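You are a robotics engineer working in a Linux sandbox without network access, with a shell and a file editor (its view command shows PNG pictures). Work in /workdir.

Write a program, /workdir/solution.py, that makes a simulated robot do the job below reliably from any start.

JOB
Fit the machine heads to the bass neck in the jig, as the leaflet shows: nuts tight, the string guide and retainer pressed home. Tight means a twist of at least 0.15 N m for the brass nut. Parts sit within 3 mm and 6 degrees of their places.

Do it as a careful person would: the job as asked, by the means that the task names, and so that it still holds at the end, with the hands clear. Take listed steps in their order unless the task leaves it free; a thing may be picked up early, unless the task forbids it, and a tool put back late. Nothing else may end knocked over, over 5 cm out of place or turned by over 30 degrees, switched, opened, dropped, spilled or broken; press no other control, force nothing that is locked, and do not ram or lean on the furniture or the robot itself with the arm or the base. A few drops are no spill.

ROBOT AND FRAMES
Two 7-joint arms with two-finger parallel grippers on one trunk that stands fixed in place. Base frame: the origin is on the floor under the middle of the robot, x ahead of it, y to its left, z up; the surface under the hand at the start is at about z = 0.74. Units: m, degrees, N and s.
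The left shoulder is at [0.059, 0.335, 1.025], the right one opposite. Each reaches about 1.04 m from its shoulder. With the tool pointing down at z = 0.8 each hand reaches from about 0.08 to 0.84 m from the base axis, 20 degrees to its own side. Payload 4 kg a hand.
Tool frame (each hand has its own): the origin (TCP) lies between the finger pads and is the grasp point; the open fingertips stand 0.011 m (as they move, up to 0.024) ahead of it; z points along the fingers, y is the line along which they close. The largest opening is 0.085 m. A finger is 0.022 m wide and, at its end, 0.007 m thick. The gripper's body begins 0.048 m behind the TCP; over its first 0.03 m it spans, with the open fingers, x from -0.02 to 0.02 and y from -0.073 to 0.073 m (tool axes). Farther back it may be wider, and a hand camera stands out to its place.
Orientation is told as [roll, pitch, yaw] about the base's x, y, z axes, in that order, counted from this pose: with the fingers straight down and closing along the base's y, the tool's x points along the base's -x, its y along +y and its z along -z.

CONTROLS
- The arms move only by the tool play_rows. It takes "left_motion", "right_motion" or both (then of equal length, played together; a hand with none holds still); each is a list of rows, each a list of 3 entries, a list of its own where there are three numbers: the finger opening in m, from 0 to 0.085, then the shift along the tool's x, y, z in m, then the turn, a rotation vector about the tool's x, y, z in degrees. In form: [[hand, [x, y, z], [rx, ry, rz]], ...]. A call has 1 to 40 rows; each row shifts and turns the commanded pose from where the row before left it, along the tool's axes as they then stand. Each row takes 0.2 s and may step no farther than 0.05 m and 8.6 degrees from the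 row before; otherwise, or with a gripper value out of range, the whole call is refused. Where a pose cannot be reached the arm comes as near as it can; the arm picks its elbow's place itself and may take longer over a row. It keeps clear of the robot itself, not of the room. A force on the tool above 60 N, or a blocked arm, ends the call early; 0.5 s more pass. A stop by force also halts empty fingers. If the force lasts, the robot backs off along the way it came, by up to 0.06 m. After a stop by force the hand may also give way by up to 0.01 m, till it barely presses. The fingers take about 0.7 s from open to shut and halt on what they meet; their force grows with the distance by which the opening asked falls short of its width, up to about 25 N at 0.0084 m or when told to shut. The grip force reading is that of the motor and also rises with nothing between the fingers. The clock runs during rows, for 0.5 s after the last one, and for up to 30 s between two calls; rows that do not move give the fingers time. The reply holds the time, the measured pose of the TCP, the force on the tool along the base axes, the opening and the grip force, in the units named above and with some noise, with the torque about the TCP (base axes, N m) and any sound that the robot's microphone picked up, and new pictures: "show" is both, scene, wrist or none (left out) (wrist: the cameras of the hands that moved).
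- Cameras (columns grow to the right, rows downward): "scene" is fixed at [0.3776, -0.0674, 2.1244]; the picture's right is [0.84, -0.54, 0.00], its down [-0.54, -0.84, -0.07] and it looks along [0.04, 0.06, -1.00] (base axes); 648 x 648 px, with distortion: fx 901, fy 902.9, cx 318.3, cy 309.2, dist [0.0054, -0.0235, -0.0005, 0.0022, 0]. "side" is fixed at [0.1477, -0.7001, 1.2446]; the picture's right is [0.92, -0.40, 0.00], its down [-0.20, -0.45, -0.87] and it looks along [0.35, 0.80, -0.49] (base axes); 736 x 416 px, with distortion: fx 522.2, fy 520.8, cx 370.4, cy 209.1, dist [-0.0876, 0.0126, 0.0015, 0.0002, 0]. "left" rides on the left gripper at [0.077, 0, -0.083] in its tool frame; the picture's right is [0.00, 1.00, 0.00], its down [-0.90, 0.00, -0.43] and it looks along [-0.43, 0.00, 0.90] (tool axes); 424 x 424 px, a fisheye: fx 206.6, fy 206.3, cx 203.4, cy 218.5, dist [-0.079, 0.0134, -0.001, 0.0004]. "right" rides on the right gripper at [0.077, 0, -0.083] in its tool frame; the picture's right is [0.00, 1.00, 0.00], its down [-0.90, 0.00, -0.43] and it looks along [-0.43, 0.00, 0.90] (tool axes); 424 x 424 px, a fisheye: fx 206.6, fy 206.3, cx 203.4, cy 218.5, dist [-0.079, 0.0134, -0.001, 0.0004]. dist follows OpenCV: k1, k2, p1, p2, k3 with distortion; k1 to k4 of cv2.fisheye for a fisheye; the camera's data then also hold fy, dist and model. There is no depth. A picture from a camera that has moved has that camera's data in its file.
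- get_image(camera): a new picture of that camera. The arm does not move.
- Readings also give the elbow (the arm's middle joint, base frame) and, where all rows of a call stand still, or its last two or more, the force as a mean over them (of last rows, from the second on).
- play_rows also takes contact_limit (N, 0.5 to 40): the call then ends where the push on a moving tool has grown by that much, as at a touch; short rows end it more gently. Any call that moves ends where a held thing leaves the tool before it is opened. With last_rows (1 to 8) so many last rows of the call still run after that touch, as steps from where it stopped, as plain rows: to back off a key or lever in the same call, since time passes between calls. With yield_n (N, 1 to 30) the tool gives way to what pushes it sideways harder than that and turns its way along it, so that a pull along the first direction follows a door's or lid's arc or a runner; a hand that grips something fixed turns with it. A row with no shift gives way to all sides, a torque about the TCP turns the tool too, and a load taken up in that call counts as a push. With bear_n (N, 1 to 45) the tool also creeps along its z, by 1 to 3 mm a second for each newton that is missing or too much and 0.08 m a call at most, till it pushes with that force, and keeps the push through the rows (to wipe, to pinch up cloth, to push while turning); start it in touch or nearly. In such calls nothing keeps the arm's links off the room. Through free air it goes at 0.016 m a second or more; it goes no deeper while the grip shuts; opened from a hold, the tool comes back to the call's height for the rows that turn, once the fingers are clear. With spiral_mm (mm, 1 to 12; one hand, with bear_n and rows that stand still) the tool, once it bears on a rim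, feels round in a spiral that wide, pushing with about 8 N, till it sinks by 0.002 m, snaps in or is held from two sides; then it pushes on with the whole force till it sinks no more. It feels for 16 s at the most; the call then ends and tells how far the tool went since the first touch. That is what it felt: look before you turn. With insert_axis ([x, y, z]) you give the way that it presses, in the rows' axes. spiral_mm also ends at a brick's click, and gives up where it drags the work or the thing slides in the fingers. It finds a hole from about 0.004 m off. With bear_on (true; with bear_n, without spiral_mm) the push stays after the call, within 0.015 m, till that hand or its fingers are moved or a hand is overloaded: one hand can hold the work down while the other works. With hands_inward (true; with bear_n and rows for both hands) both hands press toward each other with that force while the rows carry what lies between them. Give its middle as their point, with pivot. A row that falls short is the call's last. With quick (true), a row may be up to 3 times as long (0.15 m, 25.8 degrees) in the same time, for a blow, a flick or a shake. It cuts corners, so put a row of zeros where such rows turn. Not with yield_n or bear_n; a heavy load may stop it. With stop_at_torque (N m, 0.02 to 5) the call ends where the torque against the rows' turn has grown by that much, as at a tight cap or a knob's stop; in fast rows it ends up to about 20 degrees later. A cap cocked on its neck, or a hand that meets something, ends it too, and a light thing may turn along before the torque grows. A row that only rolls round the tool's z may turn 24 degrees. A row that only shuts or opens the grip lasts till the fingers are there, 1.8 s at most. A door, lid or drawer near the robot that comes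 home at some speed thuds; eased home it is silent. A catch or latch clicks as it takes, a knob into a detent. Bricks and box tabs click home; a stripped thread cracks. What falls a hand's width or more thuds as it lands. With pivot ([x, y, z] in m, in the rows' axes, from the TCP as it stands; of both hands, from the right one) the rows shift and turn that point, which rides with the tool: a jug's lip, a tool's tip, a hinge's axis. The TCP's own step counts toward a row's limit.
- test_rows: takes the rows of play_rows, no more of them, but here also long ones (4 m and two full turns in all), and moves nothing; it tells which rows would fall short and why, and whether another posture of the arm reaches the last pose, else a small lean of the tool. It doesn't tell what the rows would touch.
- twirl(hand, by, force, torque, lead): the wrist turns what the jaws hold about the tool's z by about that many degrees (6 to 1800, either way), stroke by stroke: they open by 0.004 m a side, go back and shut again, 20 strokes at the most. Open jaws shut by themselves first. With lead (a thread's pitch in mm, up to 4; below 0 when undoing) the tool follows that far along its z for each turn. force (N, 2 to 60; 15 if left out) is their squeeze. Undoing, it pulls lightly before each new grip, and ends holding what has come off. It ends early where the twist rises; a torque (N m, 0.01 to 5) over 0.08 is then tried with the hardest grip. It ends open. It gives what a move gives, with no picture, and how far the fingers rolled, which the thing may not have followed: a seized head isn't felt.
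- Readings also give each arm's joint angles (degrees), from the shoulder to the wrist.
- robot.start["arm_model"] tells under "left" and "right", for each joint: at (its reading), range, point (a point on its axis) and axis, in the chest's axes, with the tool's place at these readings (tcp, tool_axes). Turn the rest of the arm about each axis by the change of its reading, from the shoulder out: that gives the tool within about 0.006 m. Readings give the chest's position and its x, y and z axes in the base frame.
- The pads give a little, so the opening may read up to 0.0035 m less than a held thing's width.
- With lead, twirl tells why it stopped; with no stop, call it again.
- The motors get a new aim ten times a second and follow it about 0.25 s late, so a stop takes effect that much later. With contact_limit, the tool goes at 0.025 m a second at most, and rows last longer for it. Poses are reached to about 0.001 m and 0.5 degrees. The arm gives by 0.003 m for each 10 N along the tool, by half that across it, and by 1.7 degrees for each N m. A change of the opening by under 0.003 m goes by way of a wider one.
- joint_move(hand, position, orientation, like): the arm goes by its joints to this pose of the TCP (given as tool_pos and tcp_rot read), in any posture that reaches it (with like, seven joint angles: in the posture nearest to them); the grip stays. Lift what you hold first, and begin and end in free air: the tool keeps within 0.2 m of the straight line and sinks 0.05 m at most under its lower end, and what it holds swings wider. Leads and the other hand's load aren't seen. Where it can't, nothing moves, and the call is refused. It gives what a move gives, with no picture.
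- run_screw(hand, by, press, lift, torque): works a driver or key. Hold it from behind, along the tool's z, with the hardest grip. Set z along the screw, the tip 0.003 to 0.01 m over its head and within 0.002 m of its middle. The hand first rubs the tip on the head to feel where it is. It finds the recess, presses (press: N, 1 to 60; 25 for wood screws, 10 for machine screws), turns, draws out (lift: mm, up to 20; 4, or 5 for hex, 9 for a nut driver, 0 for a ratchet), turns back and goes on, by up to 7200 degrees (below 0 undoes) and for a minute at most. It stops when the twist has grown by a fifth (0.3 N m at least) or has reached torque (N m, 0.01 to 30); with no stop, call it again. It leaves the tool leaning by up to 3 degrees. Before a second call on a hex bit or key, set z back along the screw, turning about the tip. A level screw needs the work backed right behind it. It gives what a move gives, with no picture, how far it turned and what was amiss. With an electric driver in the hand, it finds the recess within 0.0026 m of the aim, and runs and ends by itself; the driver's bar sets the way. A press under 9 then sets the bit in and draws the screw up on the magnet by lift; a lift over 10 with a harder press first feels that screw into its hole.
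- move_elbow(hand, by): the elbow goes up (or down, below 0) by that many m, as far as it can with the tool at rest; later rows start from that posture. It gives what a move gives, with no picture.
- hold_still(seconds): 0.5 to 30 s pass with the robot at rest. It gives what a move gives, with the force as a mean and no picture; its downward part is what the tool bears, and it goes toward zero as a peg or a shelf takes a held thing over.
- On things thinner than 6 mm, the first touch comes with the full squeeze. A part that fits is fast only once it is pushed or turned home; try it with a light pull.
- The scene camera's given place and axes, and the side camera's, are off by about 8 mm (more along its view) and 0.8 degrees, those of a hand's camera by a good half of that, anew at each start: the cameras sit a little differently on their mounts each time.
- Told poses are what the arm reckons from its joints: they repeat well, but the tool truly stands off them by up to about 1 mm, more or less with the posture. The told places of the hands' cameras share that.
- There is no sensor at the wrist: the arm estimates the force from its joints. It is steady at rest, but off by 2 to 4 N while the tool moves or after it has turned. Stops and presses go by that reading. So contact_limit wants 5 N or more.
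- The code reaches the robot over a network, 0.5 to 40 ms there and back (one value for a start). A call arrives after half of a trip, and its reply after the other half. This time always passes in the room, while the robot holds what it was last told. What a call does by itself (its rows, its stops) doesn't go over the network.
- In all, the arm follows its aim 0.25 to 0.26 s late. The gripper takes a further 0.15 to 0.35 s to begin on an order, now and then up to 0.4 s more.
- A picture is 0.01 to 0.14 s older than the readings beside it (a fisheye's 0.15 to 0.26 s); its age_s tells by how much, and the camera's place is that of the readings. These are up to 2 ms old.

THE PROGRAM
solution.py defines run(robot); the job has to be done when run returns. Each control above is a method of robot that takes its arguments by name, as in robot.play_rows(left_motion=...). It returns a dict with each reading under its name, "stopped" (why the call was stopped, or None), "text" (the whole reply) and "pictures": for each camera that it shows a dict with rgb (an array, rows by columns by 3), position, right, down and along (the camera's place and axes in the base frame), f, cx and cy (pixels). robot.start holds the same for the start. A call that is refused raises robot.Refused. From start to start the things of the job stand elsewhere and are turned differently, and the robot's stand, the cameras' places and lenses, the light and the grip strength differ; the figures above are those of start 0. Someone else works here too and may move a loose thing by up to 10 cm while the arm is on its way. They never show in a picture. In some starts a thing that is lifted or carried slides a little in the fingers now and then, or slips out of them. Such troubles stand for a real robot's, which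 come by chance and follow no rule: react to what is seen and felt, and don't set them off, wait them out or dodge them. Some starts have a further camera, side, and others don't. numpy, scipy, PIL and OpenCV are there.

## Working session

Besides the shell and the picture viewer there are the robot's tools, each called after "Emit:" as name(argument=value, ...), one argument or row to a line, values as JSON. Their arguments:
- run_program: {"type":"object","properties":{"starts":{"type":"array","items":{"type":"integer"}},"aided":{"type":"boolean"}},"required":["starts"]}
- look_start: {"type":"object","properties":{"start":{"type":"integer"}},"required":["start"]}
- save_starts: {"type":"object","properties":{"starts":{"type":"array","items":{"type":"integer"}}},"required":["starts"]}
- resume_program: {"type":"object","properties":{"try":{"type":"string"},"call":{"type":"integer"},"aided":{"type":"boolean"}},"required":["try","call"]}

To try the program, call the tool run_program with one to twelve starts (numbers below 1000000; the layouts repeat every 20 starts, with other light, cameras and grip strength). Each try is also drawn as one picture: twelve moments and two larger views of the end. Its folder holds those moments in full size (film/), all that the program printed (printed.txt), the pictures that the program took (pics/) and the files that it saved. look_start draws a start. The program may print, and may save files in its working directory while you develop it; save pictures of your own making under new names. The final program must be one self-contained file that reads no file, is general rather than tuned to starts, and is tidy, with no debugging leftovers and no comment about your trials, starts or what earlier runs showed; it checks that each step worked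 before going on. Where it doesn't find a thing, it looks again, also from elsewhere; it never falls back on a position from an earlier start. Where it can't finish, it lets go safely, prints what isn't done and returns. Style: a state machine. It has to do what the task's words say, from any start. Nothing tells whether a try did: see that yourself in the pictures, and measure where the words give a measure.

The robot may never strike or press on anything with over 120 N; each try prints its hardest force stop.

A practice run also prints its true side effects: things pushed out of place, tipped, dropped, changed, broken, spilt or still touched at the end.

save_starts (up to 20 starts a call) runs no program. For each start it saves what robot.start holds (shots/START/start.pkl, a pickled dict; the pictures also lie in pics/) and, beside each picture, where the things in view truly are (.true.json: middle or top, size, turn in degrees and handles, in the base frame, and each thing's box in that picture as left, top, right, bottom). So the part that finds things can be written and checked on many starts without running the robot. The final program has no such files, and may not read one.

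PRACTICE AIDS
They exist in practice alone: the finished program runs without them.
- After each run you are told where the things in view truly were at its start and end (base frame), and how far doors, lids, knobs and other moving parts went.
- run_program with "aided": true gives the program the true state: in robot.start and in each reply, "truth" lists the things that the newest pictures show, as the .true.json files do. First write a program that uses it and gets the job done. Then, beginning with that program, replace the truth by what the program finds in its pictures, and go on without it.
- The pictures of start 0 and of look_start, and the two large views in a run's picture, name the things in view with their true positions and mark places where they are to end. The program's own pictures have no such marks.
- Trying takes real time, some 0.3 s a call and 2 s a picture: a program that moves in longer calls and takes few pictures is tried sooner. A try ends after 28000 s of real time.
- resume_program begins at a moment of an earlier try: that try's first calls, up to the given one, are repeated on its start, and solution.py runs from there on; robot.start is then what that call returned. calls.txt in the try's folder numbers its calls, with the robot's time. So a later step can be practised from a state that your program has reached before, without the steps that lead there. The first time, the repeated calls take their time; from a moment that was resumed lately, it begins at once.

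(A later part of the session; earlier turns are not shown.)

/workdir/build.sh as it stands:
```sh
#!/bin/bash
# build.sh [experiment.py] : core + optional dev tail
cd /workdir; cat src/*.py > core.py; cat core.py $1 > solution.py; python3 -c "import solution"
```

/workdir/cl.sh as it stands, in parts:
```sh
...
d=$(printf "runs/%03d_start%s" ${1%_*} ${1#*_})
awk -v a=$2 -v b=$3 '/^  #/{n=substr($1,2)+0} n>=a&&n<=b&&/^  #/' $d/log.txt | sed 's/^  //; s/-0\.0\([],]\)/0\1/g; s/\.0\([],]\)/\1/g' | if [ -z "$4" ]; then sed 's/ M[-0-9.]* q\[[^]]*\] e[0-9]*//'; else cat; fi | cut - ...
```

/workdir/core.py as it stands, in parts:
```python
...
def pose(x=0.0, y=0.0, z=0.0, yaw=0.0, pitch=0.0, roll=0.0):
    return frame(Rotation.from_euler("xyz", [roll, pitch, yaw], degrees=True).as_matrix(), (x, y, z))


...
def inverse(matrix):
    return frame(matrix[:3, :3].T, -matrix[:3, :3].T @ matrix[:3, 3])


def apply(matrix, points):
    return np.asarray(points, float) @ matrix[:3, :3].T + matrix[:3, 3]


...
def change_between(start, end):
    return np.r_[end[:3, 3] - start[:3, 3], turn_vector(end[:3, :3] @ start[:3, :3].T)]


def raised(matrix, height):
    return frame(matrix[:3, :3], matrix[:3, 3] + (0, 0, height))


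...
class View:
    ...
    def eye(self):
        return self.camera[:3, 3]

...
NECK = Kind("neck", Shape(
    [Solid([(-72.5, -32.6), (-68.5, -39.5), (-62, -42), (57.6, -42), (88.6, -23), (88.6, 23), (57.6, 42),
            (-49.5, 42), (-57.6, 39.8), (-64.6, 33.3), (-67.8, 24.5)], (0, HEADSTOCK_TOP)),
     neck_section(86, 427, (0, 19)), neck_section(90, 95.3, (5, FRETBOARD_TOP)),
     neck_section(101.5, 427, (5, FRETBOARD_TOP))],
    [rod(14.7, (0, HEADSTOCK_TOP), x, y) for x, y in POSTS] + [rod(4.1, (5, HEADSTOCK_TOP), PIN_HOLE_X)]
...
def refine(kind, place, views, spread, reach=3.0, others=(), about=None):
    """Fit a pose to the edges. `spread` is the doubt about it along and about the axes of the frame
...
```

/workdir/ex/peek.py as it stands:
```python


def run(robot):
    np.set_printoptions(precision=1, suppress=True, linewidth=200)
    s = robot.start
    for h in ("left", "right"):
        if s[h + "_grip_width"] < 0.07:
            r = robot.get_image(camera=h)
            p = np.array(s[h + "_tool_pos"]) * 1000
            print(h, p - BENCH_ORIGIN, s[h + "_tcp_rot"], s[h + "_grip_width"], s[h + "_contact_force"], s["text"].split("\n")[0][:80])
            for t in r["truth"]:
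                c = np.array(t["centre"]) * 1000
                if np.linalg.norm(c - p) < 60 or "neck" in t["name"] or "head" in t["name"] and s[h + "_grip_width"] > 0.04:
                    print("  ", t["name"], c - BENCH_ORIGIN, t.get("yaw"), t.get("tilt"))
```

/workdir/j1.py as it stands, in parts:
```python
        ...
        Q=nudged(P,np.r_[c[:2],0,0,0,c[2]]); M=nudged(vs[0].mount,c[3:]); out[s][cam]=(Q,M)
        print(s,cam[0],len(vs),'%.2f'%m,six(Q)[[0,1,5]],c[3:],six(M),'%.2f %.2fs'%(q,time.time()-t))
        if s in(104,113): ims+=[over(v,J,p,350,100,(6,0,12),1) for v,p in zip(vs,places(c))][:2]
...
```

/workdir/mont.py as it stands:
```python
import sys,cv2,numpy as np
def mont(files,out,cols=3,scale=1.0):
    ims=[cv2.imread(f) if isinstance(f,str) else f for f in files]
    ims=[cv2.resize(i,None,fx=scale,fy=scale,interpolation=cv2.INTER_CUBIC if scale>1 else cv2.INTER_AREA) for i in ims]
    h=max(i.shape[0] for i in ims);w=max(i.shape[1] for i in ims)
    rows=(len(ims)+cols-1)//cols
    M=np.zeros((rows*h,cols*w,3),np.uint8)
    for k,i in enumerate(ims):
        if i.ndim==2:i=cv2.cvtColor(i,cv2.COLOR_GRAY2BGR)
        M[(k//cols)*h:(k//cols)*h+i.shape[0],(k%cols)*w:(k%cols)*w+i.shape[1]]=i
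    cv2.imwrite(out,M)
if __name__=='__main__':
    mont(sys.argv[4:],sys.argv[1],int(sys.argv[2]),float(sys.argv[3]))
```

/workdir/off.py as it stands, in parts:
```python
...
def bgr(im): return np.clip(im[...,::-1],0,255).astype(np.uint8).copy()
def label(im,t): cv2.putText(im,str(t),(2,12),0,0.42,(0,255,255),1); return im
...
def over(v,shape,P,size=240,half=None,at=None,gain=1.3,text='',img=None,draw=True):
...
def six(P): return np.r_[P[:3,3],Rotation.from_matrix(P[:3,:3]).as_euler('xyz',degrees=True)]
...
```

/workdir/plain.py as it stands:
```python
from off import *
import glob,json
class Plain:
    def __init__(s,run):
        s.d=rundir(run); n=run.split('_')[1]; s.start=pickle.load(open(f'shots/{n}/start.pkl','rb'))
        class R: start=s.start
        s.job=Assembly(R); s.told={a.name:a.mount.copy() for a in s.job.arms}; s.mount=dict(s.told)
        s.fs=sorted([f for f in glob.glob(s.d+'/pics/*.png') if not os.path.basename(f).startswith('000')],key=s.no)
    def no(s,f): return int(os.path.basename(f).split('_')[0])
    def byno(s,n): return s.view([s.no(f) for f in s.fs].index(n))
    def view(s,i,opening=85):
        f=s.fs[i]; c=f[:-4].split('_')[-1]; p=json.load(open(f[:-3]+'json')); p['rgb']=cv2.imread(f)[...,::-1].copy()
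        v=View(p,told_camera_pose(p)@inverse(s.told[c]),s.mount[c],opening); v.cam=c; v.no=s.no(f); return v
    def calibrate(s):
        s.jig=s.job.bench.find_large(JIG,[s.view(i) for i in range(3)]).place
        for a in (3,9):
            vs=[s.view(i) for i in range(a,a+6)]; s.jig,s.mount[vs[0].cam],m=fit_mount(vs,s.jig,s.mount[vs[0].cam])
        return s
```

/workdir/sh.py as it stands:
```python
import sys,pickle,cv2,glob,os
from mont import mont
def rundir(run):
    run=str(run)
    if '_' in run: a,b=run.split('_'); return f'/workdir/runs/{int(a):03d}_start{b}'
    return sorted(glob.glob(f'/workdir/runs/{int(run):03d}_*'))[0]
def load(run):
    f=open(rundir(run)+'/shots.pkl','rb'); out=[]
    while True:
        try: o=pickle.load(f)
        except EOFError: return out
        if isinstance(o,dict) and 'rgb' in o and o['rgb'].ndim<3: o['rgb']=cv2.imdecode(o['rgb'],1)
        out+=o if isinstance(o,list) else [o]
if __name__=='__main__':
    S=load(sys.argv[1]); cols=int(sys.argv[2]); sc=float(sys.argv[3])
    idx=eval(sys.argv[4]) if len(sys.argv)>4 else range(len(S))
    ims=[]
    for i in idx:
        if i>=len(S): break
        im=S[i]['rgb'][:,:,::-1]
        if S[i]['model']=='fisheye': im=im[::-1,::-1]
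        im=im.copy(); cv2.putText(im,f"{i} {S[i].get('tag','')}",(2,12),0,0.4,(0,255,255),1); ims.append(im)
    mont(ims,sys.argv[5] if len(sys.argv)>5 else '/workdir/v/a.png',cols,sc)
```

Emit:
run_program(
  starts=[300,318,303],
  aided=true,
)

```text
start 300: the program ran to its end; ended at 579 s after 326 calls; force stops 0; side effects: none; picture: runs/041_start300/film.png
truly, at the start (base frame, m): machine head middle [0.595, 0.132, 0.77], turned -21.0 degrees; machine head middle [0.408, 0.398, 0.77], turned -63.0 degrees; machine head middle [0.328, 0.317, 0.77], turned -69.0 degrees; machine head middle [0.572, 0.298, 0.77], turned 4.0 degrees; bass neck middle [0.348, -0.079, 0.774], turned -88.0 degrees; washer middle [0.606, -0.02, 0.758], turned -90.0 degrees; washer middle [0.606, -0.074, 0.758], turned -90.0 degrees; washer middle [0.606, -0.128, 0.758], turned -90.0 degrees; washer middle [0.606, -0.182, 0.758], turned -90.0 degrees; brass nut middle [0.433, 0.037, 0.744], turned -41.0 degrees; brass nut middle [0.277, 0.015, 0.744], turned 16.0 degrees; brass nut middle [0.482, -0.306, 0.744], turned -165.0 degrees; brass nut middle [0.434, -0.176, 0.744], turned -39.0 degrees; white string guide middle [0.584, 0.042, 0.745], turned 131.0 degrees; black string retainer middle [0.426, -0.067, 0.75], turned 38.0 degrees; cork neck cradle middle [0.348, -0.078, 0.751], turned -88.0 degrees
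truly, at the end (base frame, m): machine head middle [0.531, 0.101, 0.782], turned 90.0 degrees; machine head middle [0.439, 0.165, 0.782], turned -90.0 degrees; machine head middle [0.439, 0.102, 0.782], turned -90.0 degrees; machine head middle [0.531, 0.165, 0.782], turned 91.0 degrees; bass neck middle [0.484, -0.046, 0.78], turned -90.0 degrees; washer middle [0.606, -0.02, 0.758], turned -90.0 degrees; washer middle [0.606, -0.074, 0.758], turned -90.0 degrees; washer middle [0.606, -0.128, 0.758], turned -90.0 degrees; washer middle [0.606, -0.182, 0.758], turned -90.0 degrees; brass nut middle [0.375, 0.235, 0.744], turned -60.0 degrees; brass nut middle [0.277, 0.015, 0.744], turned 16.0 degrees; brass nut middle [0.687, -0.251, 0.744], turned 180.0 degrees; brass nut middle [0.434, -0.176, 0.744], turned -39.0 degrees; white string guide middle [0.584, 0.042, 0.745], turned 131.0 degrees; black string retainer middle [0.426, -0.067, 0.75], turned 38.0 degrees; black power plug middle [0.462, 0.544, 0.746], turned -90.0 degrees
done 5 of 15; setbacks 1

start 318: the program ran to its end; ended at 532 s after 291 calls; force stops 0; side effects: none; picture: runs/041_start318/film.png
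truly, at the start (base frame, m): machine head middle [0.553, 0.095, 0.77], turned -154.0 degrees; machine head middle [0.448, 0.055, 0.77], turned 130.0 degrees; machine head middle [0.591, 0.204, 0.77], turned -94.0 degrees; machine head middle [0.683, -0.029, 0.77], turned -19.0 degrees; bass neck middle [0.411, -0.262, 0.774], turned -87.0 degrees; washer middle [0.706, -0.17, 0.758], turned -90.0 degrees; washer middle [0.706, -0.224, 0.758], turned -90.0 degrees; washer middle [0.706, -0.278, 0.758], turned -90.0 degrees; washer middle [0.706, -0.332, 0.758], turned -90.0 degrees; brass nut middle [0.666, -0.472, 0.744], turned -145.0 degrees; brass nut middle [0.612, -0.198, 0.751], turned 175.0 degrees; brass nut middle [0.557, -0.439, 0.744], turned 109.0 degrees; brass nut middle [0.502, -0.206, 0.744], turned 151.0 degrees; white string guide middle [0.682, 0.163, 0.745], turned -95.0 degrees; black string retainer middle [0.518, -0.301, 0.75], turned -37.0 degrees; cork neck cradle middle [0.411, -0.261, 0.751], turned -87.0 degrees
truly, at the end (base frame, m): machine head middle [0.631, 0.015, 0.782], turned 90.0 degrees; machine head middle [0.539, -0.049, 0.782], turned -89.0 degrees; machine head middle [0.539, 0.015, 0.782], turned -90.0 degrees; machine head middle [0.631, -0.049, 0.782], turned 90.0 degrees; bass neck middle [0.586, -0.196, 0.78], turned -90.0 degrees; washer middle [0.706, -0.17, 0.758], turned -90.0 degrees; washer middle [0.706, -0.224, 0.758], turned -90.0 degrees; washer middle [0.706, -0.278, 0.758], turned -90.0 degrees; washer middle [0.706, -0.332, 0.758], turned -90.0 degrees; brass nut middle [0.666, -0.472, 0.744], turned -145.0 degrees; brass nut middle [0.438, 0.066, 0.744], turned -120.0 degrees; brass nut middle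 [0.504, 0.108, 0.744], turned -180.0 degrees; brass nut middle [0.502, -0.206, 0.744], turned 151.0 degrees; white string guide middle [0.682, 0.163, 0.745], turned -95.0 degrees; black string retainer middle [0.518, -0.301, 0.75], turned -37.0 degrees; red patch plug middle [0.56, 0.557, 0.747], turned -90.0 degrees
done 5 of 15; setbacks 0

start 303: the program ran to its end; ended at 530 s after 280 calls; force stops 0; side effects: none; picture: runs/041_start303/film.png
truly, at the start (base frame, m): machine head middle [0.328, 0.325, 0.77], turned 19.0 degrees; machine head middle [0.449, 0.195, 0.77], turned -50.0 degrees; machine head middle [0.503, 0.321, 0.77], turned 137.0 degrees; machine head middle [0.56, 0.176, 0.77], turned -94.0 degrees; bass neck middle [0.331, -0.079, 0.774], turned -87.0 degrees; washer middle [0.606, -0.07, 0.758], turned -90.0 degrees; washer middle [0.606, -0.124, 0.758], turned -90.0 degrees; washer middle [0.606, -0.178, 0.758], turned -90.0 degrees; washer middle [0.606, -0.232, 0.758], turned -90.0 degrees; brass nut middle [0.487, -0.004, 0.756], turned -164.0 degrees; brass nut middle [0.736, -0.291, 0.744], turned 66.0 degrees; brass nut middle [0.402, -0.149, 0.744], turned -69.0 degrees; brass nut middle [0.612, -0.372, 0.744], turned -5.0 degrees; white string guide middle [0.669, 0.316, 0.745], turned 176.0 degrees; black string retainer middle [0.49, -0.309, 0.75], turned -100.0 degrees; green parts board middle [0.585, -0.19, 0.748], turned -90.0 degrees
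truly, at the end (base frame, m): machine head middle [0.439, 0.115, 0.782], turned -90.0 degrees; machine head middle [0.531, 0.115, 0.782], turned 90.0 degrees; machine head middle [0.439, 0.051, 0.782], turned -90.0 degrees; machine head middle [0.531, 0.051, 0.782], turned 90.0 degrees; bass neck middle [0.486, -0.096, 0.78], turned -90.0 degrees; washer middle [0.606, -0.07, 0.758], turned -90.0 degrees; washer middle [0.606, -0.124, 0.758], turned -90.0 degrees; washer middle [0.606, -0.178, 0.758], turned -90.0 degrees; washer middle [0.606, -0.232, 0.758], turned -90.0 degrees; brass nut middle [0.585, 0.195, 0.744], turned -120.0 degrees; brass nut middle [0.736, -0.291, 0.744], turned 66.0 degrees; brass nut middle [0.402, -0.149, 0.744], turned -69.0 degrees; brass nut middle [0.612, -0.372, 0.744], turned -5.0 degrees; white string guide middle [0.669, 0.316, 0.745], turned 176.0 degrees; black string retainer middle [0.411, -0.081, 0.75], turned -71.0 degrees; black power plug middle [0.462, 0.536, 0.746], turned -90.0 degrees
done 5 of 15; setbacks 0
```

```bash
cd /workdir && for s in 300 318 303; do echo "=== $s"; awk '/^==/{st=$2; if(st=="fit")print} /^!!/{print} st=="fit" && (/> refine/||/feel_to/||/ease_off/){print}' runs/041_start$s/log.txt | sed 's/ q\[.*\] e[0-9]*//' | cut -c1-150 | head -60; done
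```

```text
=== 300
== fit head0 head #81 pic33 162s cpu43
 > refine machine head [508.2,101.0,24.5,-0.3,0.3] 0.37=0.60*0.61 err[-0.9, -0.1, -0.6] t0 d[0.2, -0.0, -0.8, -0.1, -0.2, -0.2]
 > refine jig [484.5,132.7,-0.0,-89.9,0.0] 0.35=0.45*0.79 d[-0.1, 0.0, -0.0, -0.0, 0.0, 0.0]
  #85 171s l fit/feel_to [8, 6.0] p[508.6,100.9,41.6] r[-0.1,-0.3,-179.6] w28.1/32 F[-2,0,4] M0.0
== fit head1 head #105 pic39 202s cpu47
 > refine machine head [508.2,164.7,25.5,-0.0,0.3] 0.38=0.60*0.63 err[-0.8, -0.2, -0.7] t0 d[0.0, 0.0, -0.7, -0.1, -0.2, -0.0]
 > refine jig [484.1,132.5,-0.0,-89.9,0.0] 0.25=0.32*0.76 d[-0.4, -0.1, 0.0, 0.0, 0.0, 0.0]
  #113 214s l fit/feel_to [8, 6.0] p[508.3,164.5,42.6] r[0.2,-0.3,180.0] w28.1/34 F[-1,0,3] M0.09
== fit head2 head #131 pic45 244s cpu50
 > refine machine head [460.2,100.3,26.4,-179.7,1.3] 0.38=0.70*0.55 err[-0.5, -0.7, -0.4] t0 d[0.4, -0.0, 0.9, -0.0, -1.2, 0.0]
 > refine jig [484.3,133.0,-0.0,-90.0,0.0] 0.38=0.50*0.76 d[0.2, 0.4, 0.0, 0.0, -0.0, -0.1]
  #136 254s l fit/feel_to [8, 6.0] p[461.0,100.9,42.7] r[0.1,1.5,-0.2] w28.1/39 F[1,-1,2] M0.1 TOUCH
== fit head3 head #153 pic51 281s cpu53
!! fit Setback('the left hand fell short of its goal (stopped in row 17 (left hand): the held thing left the tool; the commanded pose is now the measu
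== fit head3 head #187 pic62 339s cpu65
 > refine machine head [459.8,164.4,26.5,-180.0,1.2] 0.32=0.51*0.63 err[-0.8, -0.5, -0.2] t0 d[0.2, 0.0, 0.4, -0.1, -1.1, 0.0]
 > refine jig [484.5,132.5,-0.0,-90.0,0.0] 0.27=0.38*0.69 d[0.3, -0.5, 0.0, 0.0, -0.0, 0.0]
  #197 351s l fit/feel_to [8, 6.0] p[461.2,164.6,42.1] r[-0.1,-1.5,-180.0] w28.1/33 F[-1,0,2] M0.05 TOUCH
== fit neck4 neck #307 pic97 542s cpu94
 > refine neck [484.3,132.5,79.2,-89.8,0.3] 0.62=0.74*0.84 err[0.0, 1.3, 0.3] t0 d[-0.3, 0.1, -0.6, -0.2, -0.1, 0.1]
 > refine jig [484.8,132.6,-0.0,-90.0,0.0] 0.23=0.30*0.76 d[0.2, 0.1, -0.0, -0.0, 0.0, -0.0]
  #319 567s r fit/feel_to [28, 6.0] p[484.2,-55.2,53.0] r[0.1,0.3,-90.1] w47.5/34 F[1,-1,-3] M-0.03 TOUCH
=== 318
== fit head0 head #81 pic33 168s cpu137
 > refine machine head [608.7,-49.4,25.3,-0.4,1.1] 0.40=0.71*0.57 err[1.2, 1.6, 0.4] t1 d[0.1, 0.1, -0.2, -0.2, -1.3, 0.1]
 > refine jig [585.3,-16.2,0.0,-90.0,0.0] 0.51=0.69*0.75 d[0.7, 1.2, -0.0, -0.0, -0.0, 0.1]
  #85 177s r fit/feel_to [8, 6.0] p[610.5,-48.6,42.0] r[0.0,1.0,-0.1] w27.9/36 F[1,-1,3] M0.0
== fit head1 head #106 pic39 210s cpu140
 > refine machine head [608.4,15.6,26.1,-0.1,0.2] 0.33=0.55*0.60 err[0.5, 0.5, -0.2] t0 d[0.2, -0.1, -0.2, 0.1, 0.0, -0.3]
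 > refine jig [585.3,-16.6,0.0,-89.9,0.0] 0.25=0.35*0.71 d[0.1, -0.4, 0.0, 0.0, -0.0, 0.1]
  #110 220s r fit/feel_to [8, 6.0] p[609.7,16.3,42.4] r[-0.1,0.1,-179.8] w27.9/37 F[0,-1,2] M0.02
== fit head2 head #129 pic45 249s cpu143
 > refine machine head [561.6,-48.5,25.7,179.2,0.2] 0.29=0.62*0.47 err[0.5, 0.9, -0.7] t1 d[-0.2, 0.2, -0.0, -0.0, -0.2, -0.7]
 > refine jig [585.1,-16.0,0.0,-89.9,0.0] 0.38=0.50*0.75 d[-0.2, 0.5, -0.0, -0.0, -0.0, 0.1]
  #135 262s r fit/feel_to [8, 6.0] p[561.7,-48.1,41.9] r[0.0,0.1,0.8] w27.9/29 F[0,-1,3] M-0.02 TOUCH
== fit head3 head #154 pic51 296s cpu147
 > refine machine head [560.1,16.6,27.0,179.5,0.6] 0.31=0.63*0.49 err[-0.7, -0.4, 0.9] t0 d[0.2, 0.1, 1.0, 0.3, 0.4, -0.5]
 > refine jig [584.5,-16.7,0.0,-89.9,0.0] 0.22=0.31*0.71 d[-0.6, -0.7, 0.0, 0.0, -0.0, -0.0]
  #164 309s l fit/feel_to [8, 6.0] p[560.2,14.7,41.8] r[-0.4,-0.3,0.5] w27.9/30 F[1,1,1] M-0.1 TOUCH
== fit neck4 neck #276 pic88 497s cpu171
 > refine neck [582.0,-17.2,77.7,-89.4,0.7] 0.60=0.74*0.82 err[-0.2, 1.7, 0.9] t1 d[-2.0, 0.0, -1.4, -0.4, 0.2, 0.3]
 > refine jig [584.5,-17.0,0.0,-89.9,0.0] 0.23=0.29*0.80 d[-0.1, -0.3, 0.0, 0.0, -0.0, -0.0]
  #284 519s r fit/feel_to [27, 6.0] p[586.5,-205.2,53.7] r[0.2,0.3,-90.2] w47.7/36 F[1,-1,-3] M0.24 TOUCH
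=== 303
== fit head0 head #81 pic33 161s cpu46
 > refine machine head [508.2,52.1,27.1,-0.5,0.4] 0.35=0.56*0.62 err[0.0, -0.2, 0.9] t1 d[-0.1, -0.0, 0.7, 0.0, -0.6, -0.3]
 > refine jig [484.6,83.6,0.0,-90.0,0.0] 0.35=0.45*0.78 d[-0.4, 0.2, 0.0, 0.0, 0.0, 0.0]
  #85 172s l fit/feel_to [8, 6.0] p[509.9,51.7,42.4] r[0.1,-0.6,-179.7] w28.0/18 F[2,-1,1] M0.11 TOUCH
== fit head1 head #103 pic39 200s cpu49
 > refine machine head [508.6,116.4,26.7,0.4,0.3] 0.41=0.64*0.63 err[0.5, 0.7, 0.4] t0 d[0.1, 0.0, 0.3, -0.2, -0.0, 0.1]
 > refine jig [485.1,83.2,0.0,-90.0,0.0] 0.39=0.51*0.76 d[0.5, -0.4, 0.0, 0.0, 0.0, -0.0]
  #111 215s l fit/feel_to [8, 6.0] p[508.8,114.8,42.2] r[0.3,0.0,0.0] w28.0/18 F[-2,-1,1] M-0.02 TOUCH
== fit head2 head #134 pic45 248s cpu52
 > refine machine head [461.7,51.3,25.8,-179.9,0.6] 0.36=0.55*0.66 err[-0.6, 0.2, 0.3] t0 d[0.1, -0.0, 0.2, 0.2, -0.7, 0.0]
 > refine jig [484.5,83.6,0.0,-90.0,0.0] 0.44=0.55*0.79 d[-0.6, 0.4, 0.0, 0.0, -0.0, 0.1]
  #139 259s l fit/feel_to [8, 6.0] p[460.7,51.3,42.3] r[0.2,-0.6,-179.9] w28.0/18 F[0,0,2] M0.07 TOUCH
== fit head3 head #157 pic51 289s cpu55
 > refine machine head [461.1,115.3,27.0,-179.7,1.2] 0.33=0.62*0.53 err[-0.5, 0.2, 0.2] t0 d[0.5, 0.0, 0.8, -0.0, -1.2, 0.0]
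 > refine jig [485.1,83.3,0.0,-90.0,0.0] 0.27=0.34*0.79 d[0.6, -0.3, 0.0, 0.0, 0.0, -0.1]
  #166 302s l fit/feel_to [8, 6.0] p[461.0,114.9,42.5] r[-0.1,1.1,-0.2] w28.0/22 F[-1,0,2] M0.01 TOUCH
== fit neck4 neck #264 pic86 495s cpu97
 > refine neck [484.9,83.9,80.5,-90.1,0.2] 0.61=0.78*0.79 err[-0.3, 1.6, -0.3] t0 d[-0.2, 0.7, 0.4, 0.2, -0.3, 0.0]
 > refine jig [485.0,83.2,0.0,-90.0,0.0] 0.23=0.28*0.84 d[-0.1, -0.1, -0.0, -0.0, -0.0, 0.0]
  #273 517s r fit/feel_to [28, 6.0] p[485.8,-105.5,53.3] r[-0.1,0.0,-90.0] w47.5/20 F[0,-2,0] M0.16
```

```bash
cd /workdir && sed -n 268,364p runs/036_start303/calls.txt | awk '{printf "%s:%.1f%s ", $1, $2-p, ($4=="get_image"?"P":""); p=$2}'; echo; python3 - <<'E'
from plain import *
P=Plain('36_303').calibrate()
print([(i,P.no(P.fs[i]),P.fs[i][-9:-4]) for i in range(82,100)])
ims=[label(bgr(P.view(i).rgb[::-1,::-1]),i) for i in (85,86,87,88,94,95,96,97)]
mont(ims,'v/m.png',4)
E
```

```text
268:490.1P 269:2.3 270:0.1P 271:3.3 272:0.0P 273:2.0 274:0.9 275:1.0 276:0.9 277:0.9 278:2.2 279:1.3 280:2.1 281:4.6 282:3.6 283:0.0P 284:2.2 285:0.0P 286:3.3 287:1.2 288:5.0 289:1.0 290:0.9 291:0.9 292:1.0 293:0.9 294:0.9 295:0.9 296:1.0 297:1.4 298:0.9 299:1.0 300:1.5 301:0.9 302:1.0 303:1.4 304:1.0 305:0.9 306:0.9 307:1.0 308:1.6 309:0.9 310:1.0 311:0.9 312:0.9 313:0.9 314:1.0 315:0.9 316:0.9 317:1.5 318:0.9 319:1.0 320:1.5 321:0.9 322:0.9 323:1.0 324:0.9 325:1.5 326:1.0 327:0.9 328:1.4 329:1.0 330:0.9 331:0.9 332:0.9 333:1.0 334:1.5 335:1.0 336:0.9 337:0.9 338:1.0 339:0.9 340:0.9 341:0.9 342:1.0 343:1.5 344:1.0 345:0.9 346:0.9 347:1.0 348:1.5 349:0.9 350:1.0 351:0.9 352:0.9 353:0.9 354:1.0 355:0.9 356:1.5 357:1.1 358:0.9 359:5.6 360:2.4 361:1.3 362:1.8 363:2.4 364:0.0P 
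[(82, 302, 'right'), (83, 304, 'right'), (84, 306, 'right'), (85, 308, 'right'), (86, 320, '_left'), (87, 322, '_left'), (88, 404, 'right'), (89, 406, 'right'), (90, 409, 'right'), (91, 411, 'right'), (92, 413, 'right'), (93, 415, 'right'), (94, 417, 'right'), (95, 425, '_left'), (96, 428, '_left'), (97, 438, 'right'), (98, 440, 'right'), (99, 442, 'right')]
```

View /workdir/v/m.png

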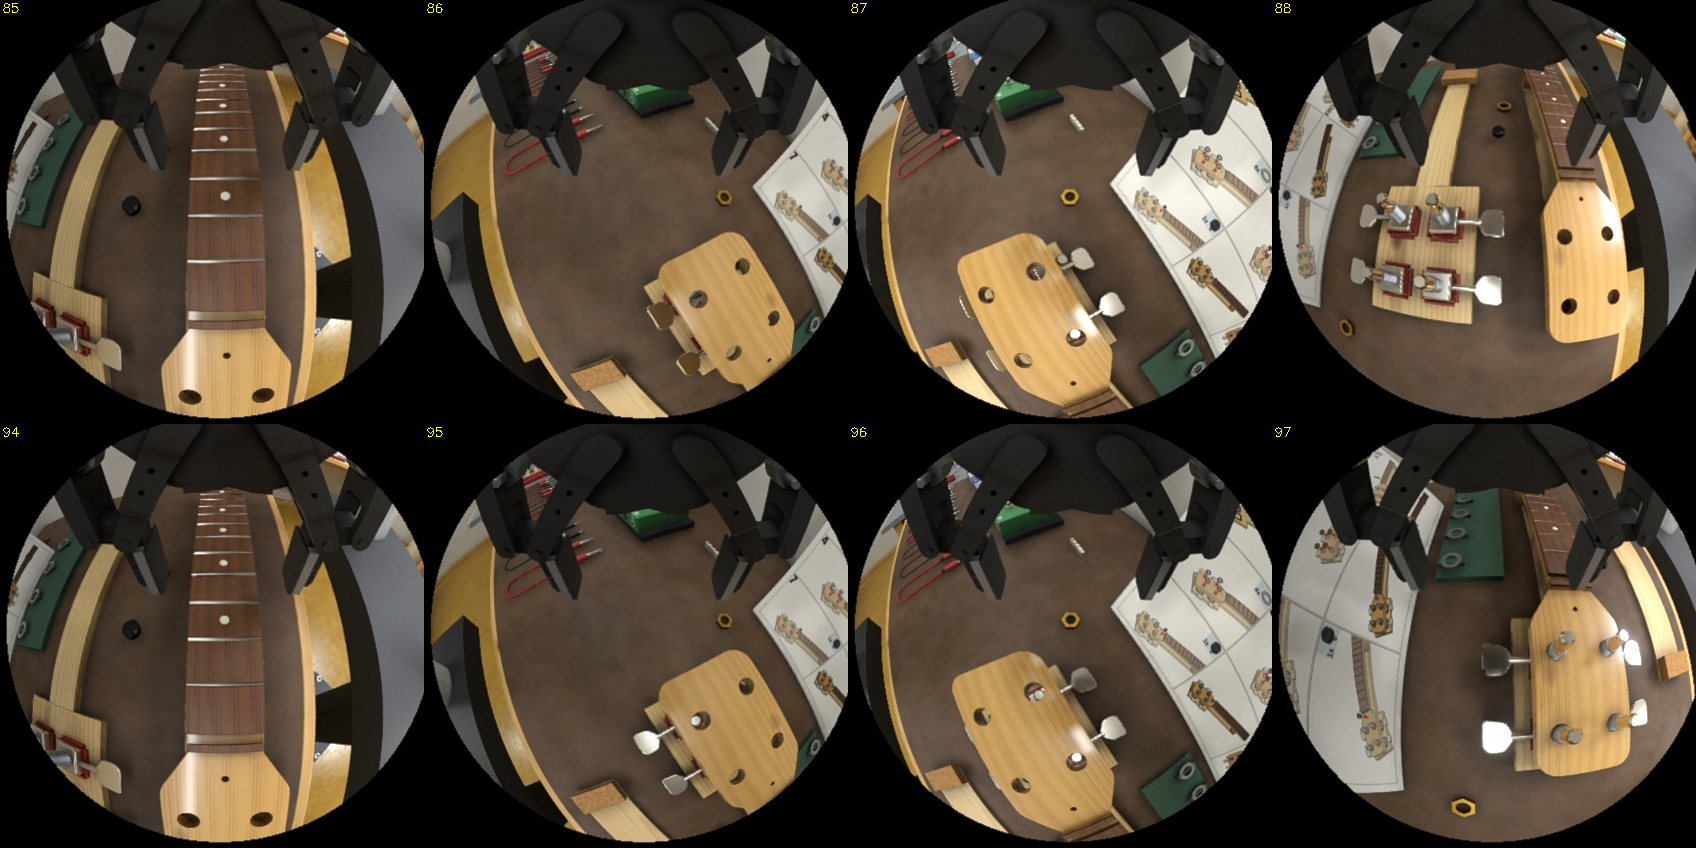

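```bash
cd /workdir && python3 - <<'E'
from plain import *
P=Plain('36_303').calibrate()
seat=P.jig@pose(z=28)
ims=[]
for idx in ((86,87),(95,96)):
    vs=[P.view(i) for i in idx]
    place=raised(seat,52.5); about=pose(*apply(place,(188,0,9)),-90)
    for dz,dp in ((0,0),(-4,0),(-4,-2),(0,-3),(-8,0)):
        g=about@pose(z=dz,pitch=dp)@inverse(about)@place
        r=refine(NECK,g,vs,(2,1,3,1.5,3,1),12,(),about)
        print(idx,dz,dp,change_between(np.eye(4),inverse(about)@r.place@inverse(place)@about),six(r.place),'%.2f %.2f'%(r.contrast,r.match))
        if dz==dp==0: ims+=[over(v,NECK.shape,r.place,400,half=110,at=(0,0,10)) for v in vs]
mont(ims,'v/m.png',4)
E
./build.sh ex/peek.py
```

```text
(86, 87) 0 0 [ 1.19 -0.31 -4.09  0.24 -1.32  0.18] [484.33  82.84  72.09   0.24  -1.32 -89.86] 0.77 0.78
(86, 87) -4 0 [ 1.23 -0.33 -4.59  0.24 -1.17  0.17] [484.33  82.83  72.08   0.24  -1.17 -89.86] 0.77 0.78
(86, 87) -4 -2 [ 1.23 -0.32 -4.5   0.24 -1.2   0.17] [484.33  82.83  72.08   0.24  -1.2  -89.86] 0.77 0.78
(86, 87) 0 -3 [ 1.18 -0.31 -3.98  0.24 -1.35  0.18] [484.33  82.84  72.09   0.24  -1.35 -89.86] 0.76 0.78
(86, 87) -8 0 [ 1.27 -0.36 -5.07  0.22 -1.03  0.16] [484.33  82.82  72.07   0.22  -1.03 -89.87] 0.77 0.78
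(95, 96) 0 0 [-0.13 -0.5  -1.23  0.09  0.14  0.25] [483.87  84.43  79.72   0.09   0.14 -89.78] 0.77 0.79
(95, 96) -4 0 [-0.09 -0.5  -1.71  0.1   0.28  0.25] [483.86  84.42  79.71   0.1    0.28 -89.78] 0.77 0.78
(95, 96) -4 -2 [-0.1  -0.49 -1.64  0.1   0.26  0.26] [483.86  84.42  79.71   0.1    0.26 -89.77] 0.77 0.78
(95, 96) 0 -3 [-0.13 -0.51 -1.12  0.09  0.1   0.25] [483.87  84.43  79.73   0.09   0.1  -89.78] 0.77 0.79
(95, 96) -8 0 [-0.06 -0.49 -2.17  0.09  0.41  0.25] [483.86  84.41  79.7    0.1    0.41 -89.78] 0.77 0.78
```

Emit:
resume_program(
  try="036_start303",
  call=286,
  aided=true,
)

```text
start 303: the program ran to its end; ended at 521 s after 1 calls; force stops 0; side effects: hs neck is still touched; picture: runs/042_start303/film.png
truly, at the start (base frame, m): machine head middle [0.328, 0.325, 0.77], turned 19.0 degrees; machine head middle [0.449, 0.195, 0.77], turned -50.0 degrees; machine head middle [0.503, 0.321, 0.77], turned 137.0 degrees; machine head middle [0.56, 0.176, 0.77], turned -94.0 degrees; bass neck middle [0.331, -0.079, 0.774], turned -87.0 degrees; washer middle [0.606, -0.07, 0.758], turned -90.0 degrees; washer middle [0.606, -0.124, 0.758], turned -90.0 degrees; washer middle [0.606, -0.178, 0.758], turned -90.0 degrees; washer middle [0.606, -0.232, 0.758], turned -90.0 degrees; brass nut middle [0.487, -0.004, 0.756], turned -164.0 degrees; brass nut middle [0.736, -0.291, 0.744], turned 66.0 degrees; brass nut middle [0.402, -0.149, 0.744], turned -69.0 degrees; brass nut middle [0.612, -0.372, 0.744], turned -5.0 degrees; white string guide middle [0.669, 0.316, 0.745], turned 176.0 degrees; black string retainer middle [0.49, -0.309, 0.75], turned -100.0 degrees; green parts board middle [0.585, -0.19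, 0.748], turned -90.0 degrees
truly, at the end (base frame, m): machine head middle [0.455, 0.115, 0.795], turned -90.0 degrees; machine head middle [0.541, 0.115, 0.776], turned 90.0 degrees; machine head middle [0.439, 0.052, 0.782], turned -90.0 degrees; machine head middle [0.53, 0.051, 0.782], turned 90.0 degrees; bass neck middle [0.485, -0.097, 0.829], turned -90.0 degrees; washer middle [0.606, -0.07, 0.758], turned -90.0 degrees; washer middle [0.606, -0.124, 0.758], turned -90.0 degrees; washer middle [0.606, -0.178, 0.758], turned -90.0 degrees; washer middle [0.606, -0.232, 0.758], turned -90.0 degrees; brass nut middle [0.586, 0.195, 0.744], turned -120.0 degrees; brass nut middle [0.736, -0.291, 0.744], turned 66.0 degrees; brass nut middle [0.402, -0.149, 0.744], turned -69.0 degrees; brass nut middle [0.612, -0.372, 0.744], turned -5.0 degrees; white string guide middle [0.669, 0.316, 0.745], turned 176.0 degrees; black string retainer middle [0.411, -0.079, 0.75], turned -71.0 degrees; green parts board middle [0.585, -0.19, 0.748], turned -90.0 degrees
right [ 485.3 -104.5  105.4] [0.0, 0.2, -90.3] 0.0475 [-0.2, -0.3, -1.3] clock: 520.8
   machine head [455. 115.  55.] -90.0 28
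   machine head [541. 115.  36.] 90.0 23
   machine head [439.  52.  42.] -90.0 0
   machine head [530.  51.  42.] 90.0 0
   bass neck [485. -97.  89.] -90.0 1
```

Emit:
resume_program(
  try="036_start303",
  call=288,
  aided=true,
)

```text
start 303: the program ran to its end; ended at 527 s after 1 calls; force stops 0; side effects: hs neck is still touched; picture: runs/043_start303/film.png
truly, at the start (base frame, m): machine head middle [0.328, 0.325, 0.77], turned 19.0 degrees; machine head middle [0.449, 0.195, 0.77], turned -50.0 degrees; machine head middle [0.503, 0.321, 0.77], turned 137.0 degrees; machine head middle [0.56, 0.176, 0.77], turned -94.0 degrees; bass neck middle [0.331, -0.079, 0.774], turned -87.0 degrees; washer middle [0.606, -0.07, 0.758], turned -90.0 degrees; washer middle [0.606, -0.124, 0.758], turned -90.0 degrees; washer middle [0.606, -0.178, 0.758], turned -90.0 degrees; washer middle [0.606, -0.232, 0.758], turned -90.0 degrees; brass nut middle [0.487, -0.004, 0.756], turned -164.0 degrees; brass nut middle [0.736, -0.291, 0.744], turned 66.0 degrees; brass nut middle [0.402, -0.149, 0.744], turned -69.0 degrees; brass nut middle [0.612, -0.372, 0.744], turned -5.0 degrees; white string guide middle [0.669, 0.316, 0.745], turned 176.0 degrees; black string retainer middle [0.49, -0.309, 0.75], turned -100.0 degrees; green parts board middle [0.585, -0.19, 0.748], turned -90.0 degrees
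truly, at the end (base frame, m): machine head middle [0.439, 0.115, 0.782], turned -90.0 degrees; machine head middle [0.543, 0.115, 0.776], turned 90.0 degrees; machine head middle [0.439, 0.052, 0.782], turned -90.0 degrees; machine head middle [0.53, 0.051, 0.782], turned 90.0 degrees; bass neck middle [0.484, -0.096, 0.794], turned -89.0 degrees; washer middle [0.606, -0.07, 0.758], turned -90.0 degrees; washer middle [0.606, -0.124, 0.758], turned -90.0 degrees; washer middle [0.606, -0.178, 0.758], turned -90.0 degrees; washer middle [0.606, -0.232, 0.758], turned -90.0 degrees; brass nut middle [0.586, 0.195, 0.744], turned -120.0 degrees; brass nut middle [0.736, -0.291, 0.744], turned 66.0 degrees; brass nut middle [0.402, -0.149, 0.744], turned -69.0 degrees; brass nut middle [0.612, -0.372, 0.744], turned -5.0 degrees; white string guide middle [0.669, 0.316, 0.745], turned 176.0 degrees; black string retainer middle [0.411, -0.079, 0.75], turned -71.0 degrees; green parts board middle [0.585, -0.19, 0.748], turned -90.0 degrees
right [ 484.4 -104.8   68.1] [-0.1, 1.3, -90.4] 0.0475 [-2.2, 0.7, -2.5] clock: 527.0
   machine head [439. 115.  42.] -90.0 1
   machine head [543. 115.  36.] 90.0 27
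   machine head [439.  52.  42.] -90.0 0
   machine head [530.  51.  42.] 90.0 0
   bass neck [484. -96.  54.] -89.0 5
```

```bash
cd /workdir && cat > seq.py <<'E'
import sys
from sh import rundir
L=[l.split() for l in open(rundir(sys.argv[1])+'/calls.txt')]
n=k=0;o=[]
for l in L:
    if l[3]=='get_image':
        if n>3: o.append(f'[{n}] p{k}@{l[0]}')
        k+=1;n=0
    else: n+=1
print(' '.join(o))
E
for r in 36_303 36_304 36_307; do python3 seq.py $r; echo; done
```

```text
[8] p33@79 [10] p34@90 [12] p39@111 [7] p40@119 [12] p45@140 [11] p46@152 [6] p51@167 [11] p52@179 [10] p72@230 [16] p79@260 [10] p86@283 [78] p88@364 [7] p95@384 [9] p97@396 [6] p104@415 [19] p105@435 [6] p112@454 [10] p113@465 [12] p118@486 [5] p119@492 [9] p126@514 [12] p135@543 [12] p144@572 [5] p145@578 [12] p150@600 [5] p151@606 [94] p154@705 [8] p159@722 [7] p160@730 [89] p163@824 [12] p168@846 [11] p169@858 [90] p172@953 [6] p177@968 [11] p178@980 [91] p181@1076 [9] p186@1095 [11] p187@1107 [8] p189@1118 [7] p194@1134 [6] p195@1141 [7] p197@1151

[8] p33@79 [8] p34@88 [10] p39@107 [11] p40@119 [10] p47@142 [12] p54@167 [11] p55@179 [6] p60@194 [5] p61@200 [10] p83@254 [16] p92@287 [16] p101@320 [19] p108@352 [13] p111@370 [6] p113@379 [12] p118@400 [6] p119@407 [12] p124@428 [23] p125@452 [6] p130@467 [16] p131@484 [6] p136@499 [11] p137@511 [6] p142@526 [5] p143@532 [103] p146@640 [12] p151@662 [8] p152@671 [92] p155@768 [9] p160@786 [11] p161@798 [99] p164@902 [6] p169@917 [5] p170@923 [97] p173@1025 [12] p180@1050 [10] p181@1061 [13] p183@1077 [17] p205@1139 [15] p214@1171 [8] p223@1196 [6] p224@1203 [9] p226@1215

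[10] p35@85 [14] p44@116 [12] p53@145 [7] p60@165 [6] p61@172 [7] p66@188 [10] p67@199 [6] p72@214 [6] p73@221 [12] p78@242 [11] p79@254 [11] p99@305 [10] p119@356 [16] p126@385 [11] p133@409 [12] p135@424 [12] p140@445 [20] p141@466 [6] p146@481 [18] p147@500 [10] p152@519 [5] p153@525 [12] p158@546 [11] p159@558 [10] p164@577 [5] p165@583 [96] p168@684 [12] p173@705 [7] p174@713 [104] p177@822 [8] p182@840 [5] p183@846 [89] p186@940 [6] p191@955 [8] p192@964 [96] p195@1065 [6] p200@1080 [5] p201@1086 [8] p203@1097 [8] p208@1114 [5] p209@1120 [11] p211@1134
```

```bash
cd /workdir && cat > pm.py <<'E'
import sys
from plain import *
P=Plain(sys.argv[1]); ims=[label(bgr(P.view(i).rgb[::-1,::-1]*1.15),i) for i in eval(sys.argv[2])]
mont(ims,sys.argv[5] if len(sys.argv)>5 else 'v/m.png',int(sys.argv[3]),float(sys.argv[4]))
E
python3 pm.py 36_304 "[42,43,44,45,46,47,48,49,50,51,52,53,54,55,56]" 5 0.85; sed -n 119,168p runs/036_start304/calls.txt | awk '{printf "%s:%.1f%s ", $1, $2-p, ($4=="get_image"?"P":""); p=$2}';echo;  sed -n 1025,1218p runs/036_start304/calls.txt | awk '{printf "%.1f%s ", $2-p, ($4=="get_image"?"P":""); p=$2}'; python3 pm.py 36_304 "[204,205,206,211,212,213,214,215,216,217,218,219,220,221,222]" 5 0.85 v/n.png
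```

```text
119:225.2P 120:2.2 121:0.0P 122:7.9 123:0.1P 124:2.1 125:0.1P 126:2.5 127:0.1P 128:2.3 129:0.1P 130:9.2 131:0.0P 132:2.1 133:1.0 134:2.3 135:1.5 136:2.2 137:5.1 138:2.7 139:1.4 140:1.9 141:2.0 142:0.1P 143:2.3 144:0.0P 145:3.7 146:0.0P 147:2.3 148:0.1P 149:3.1 150:0.1P 151:2.1 152:0.0P 153:6.6 154:0.1P 155:3.0 156:0.9 157:0.9 158:1.0 159:0.9 160:0.9 161:1.0 162:0.9 163:2.3 164:2.3 165:2.1 166:6.1 167:0.1P 168:1.0 
1726.6P 2.3 0.0P 2.9 0.0P 2.2 0.0P 7.4 0.1P 2.1 0.0P 5.4 0.0P 2.0 0.9 1.0 0.9 0.9 1.0 0.9 0.9 2.2 1.3 2.1 4.4 0.0P 1.0 0.9 1.0 0.9 0.9 1.0 2.2 1.4 1.1 2.0 0.0P 2.2 0.0P 3.2 0.9 0.9 1.0 0.9 0.9 1.0 0.9 2.5 2.6 1.1 1.0 2.0 0.0P 2.1 0.1P 3.8 0.0P 2.2 0.0P 2.2 0.0P 2.6 0.0P 2.2 0.0P 2.3 0.1P 4.2 4.3 0.0P 4.0 0.1P 4.0 0.0P 2.6 0.0P 2.2 0.0P 2.2 0.0P 2.6 0.1P 2.1 0.1P 2.2 0.0P 6.7 0.0P 2.2 0.0P 1.7 0.1P 2.3 0.0P 17.4 4.1 0.0P 2.0 0.9 1.0 0.9 0.9 1.0 0.9 0.9 2.8 0.7 1.4 2.1 5.4 2.5 1.3 2.2 2.0 0.0P 2.4 0.0P 3.7 0.0P 2.3 0.1P 2.2 0.0P 2.2 0.0P 3.9 0.0P 2.4 0.0P 32.7 0.1P 1.9 1.0 0.9 0.9 1.0 0.9 2.7 0.7 1.5 2.2 5.3 2.7 1.8 2.1 2.1 0.0P 2.3 0.1P 3.6 0.0P 2.4 0.0P 1.9 0.0P 2.1 0.1P 7.5 0.0P 2.4 0.0P 8.9 0.1P 1.9 1.0 0.9 0.9 2.2 1.5 2.1 5.2 0.0P 1.0 0.9 1.8 1.6 1.1 2.6 0.0P 2.2 0.0P 3.2 0.9 0.9 1.0 2.1 2.5 1.1 1.1 1.9 0.0P 2.2 0.0P 4.2 
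```

View /workdir/v/n.png

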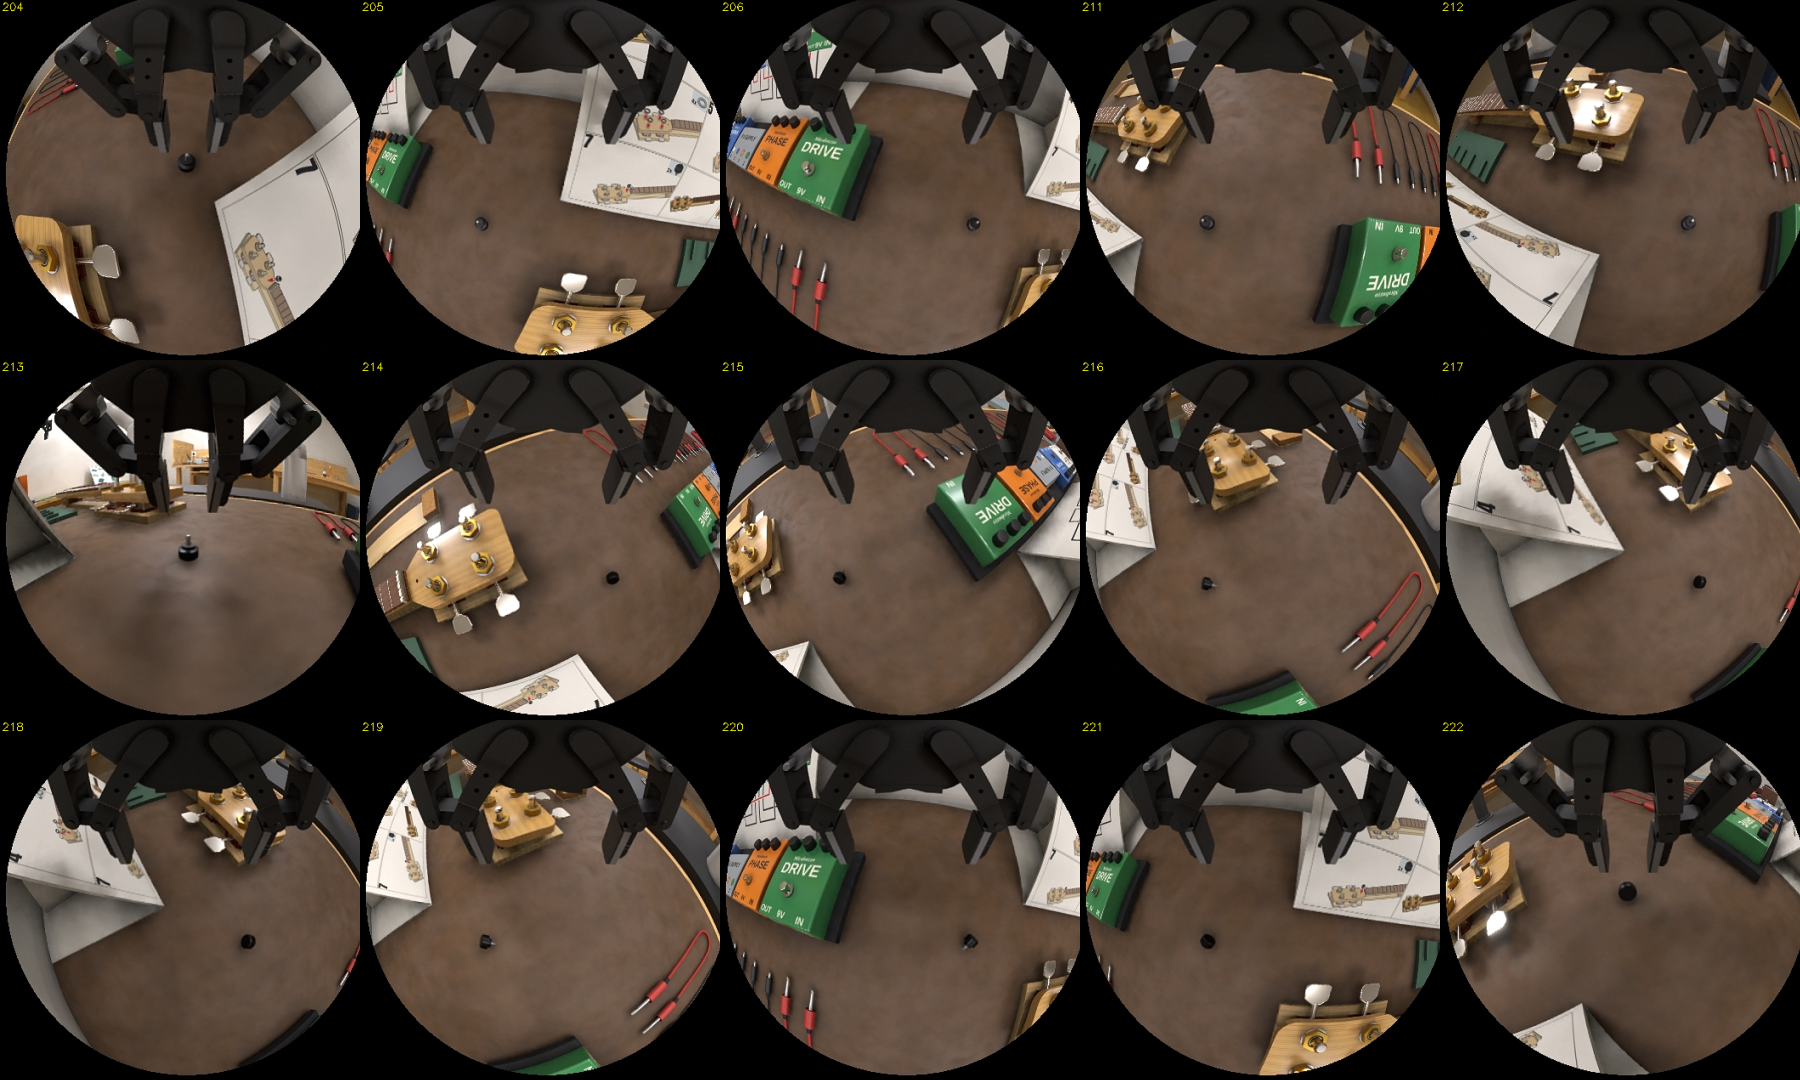

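```bash
cd /workdir && python3 pm.py 36_304 "[100,101,102,105,106,107,108,109,110,182,183,184,185,186,187]" 5 0.85 v/n.png; python3 pm.py 36_304 "[42,43,44,45,46,47,48,49,50,51,52,53,54,55,56]" 5 0.85 v/m.png;  sed -n 236,372p runs/036_start304/calls.txt | awk '{printf "%.1f%s ", $2-p, ($4=="get_image"?"P":""); p=$2}'
```

```text
434.2 0.0P 3.9 0.0P 2.4 0.0P 14.3 0.0P 2.0 0.9 2.9 0.7 2.1 1.6 0.9 1.3 2.0 2.0 0.0P 2.4 0.0P 3.6 0.0P 2.4 0.0P 10.1 0.0P 2.4 0.0P 3.9 0.0P 2.1 0.1P 11.4 0.0P 2.0 0.9 0.9 1.0 0.9 0.9 0.9 1.0 2.7 0.8 1.8 1.6 0.9 1.4 1.9 2.0 0.0P 2.4 0.0P 2.8 0.0P 2.4 0.0P 9.5 0.1P 2.3 0.0P 7.5 0.0P 2.2 0.0P 11.7 0.0P 2.0 0.9 0.9 1.0 0.9 0.9 1.0 0.9 2.3 1.6 2.1 5.9 2.9 1.4 2.1 3.0 0.0P 2.4 0.0P 1.4 0.1P 2.3 0.0P 9.6 0.0P 2.3 0.1P 12.1 0.1P 1.9 1.0 0.9 0.9 1.0 0.9 0.9 1.0 2.3 1.5 2.1 8.0 2.9 1.3 1.9 3.3 0.9 1.1 3.6 0.1P 2.3 0.0P 3.1 0.0P 2.0 0.9 1.0 0.9 0.9 1.0 0.9 0.9 2.2 1.5 2.1 4.4 4.0 0.0P 2.2 0.0P 
```

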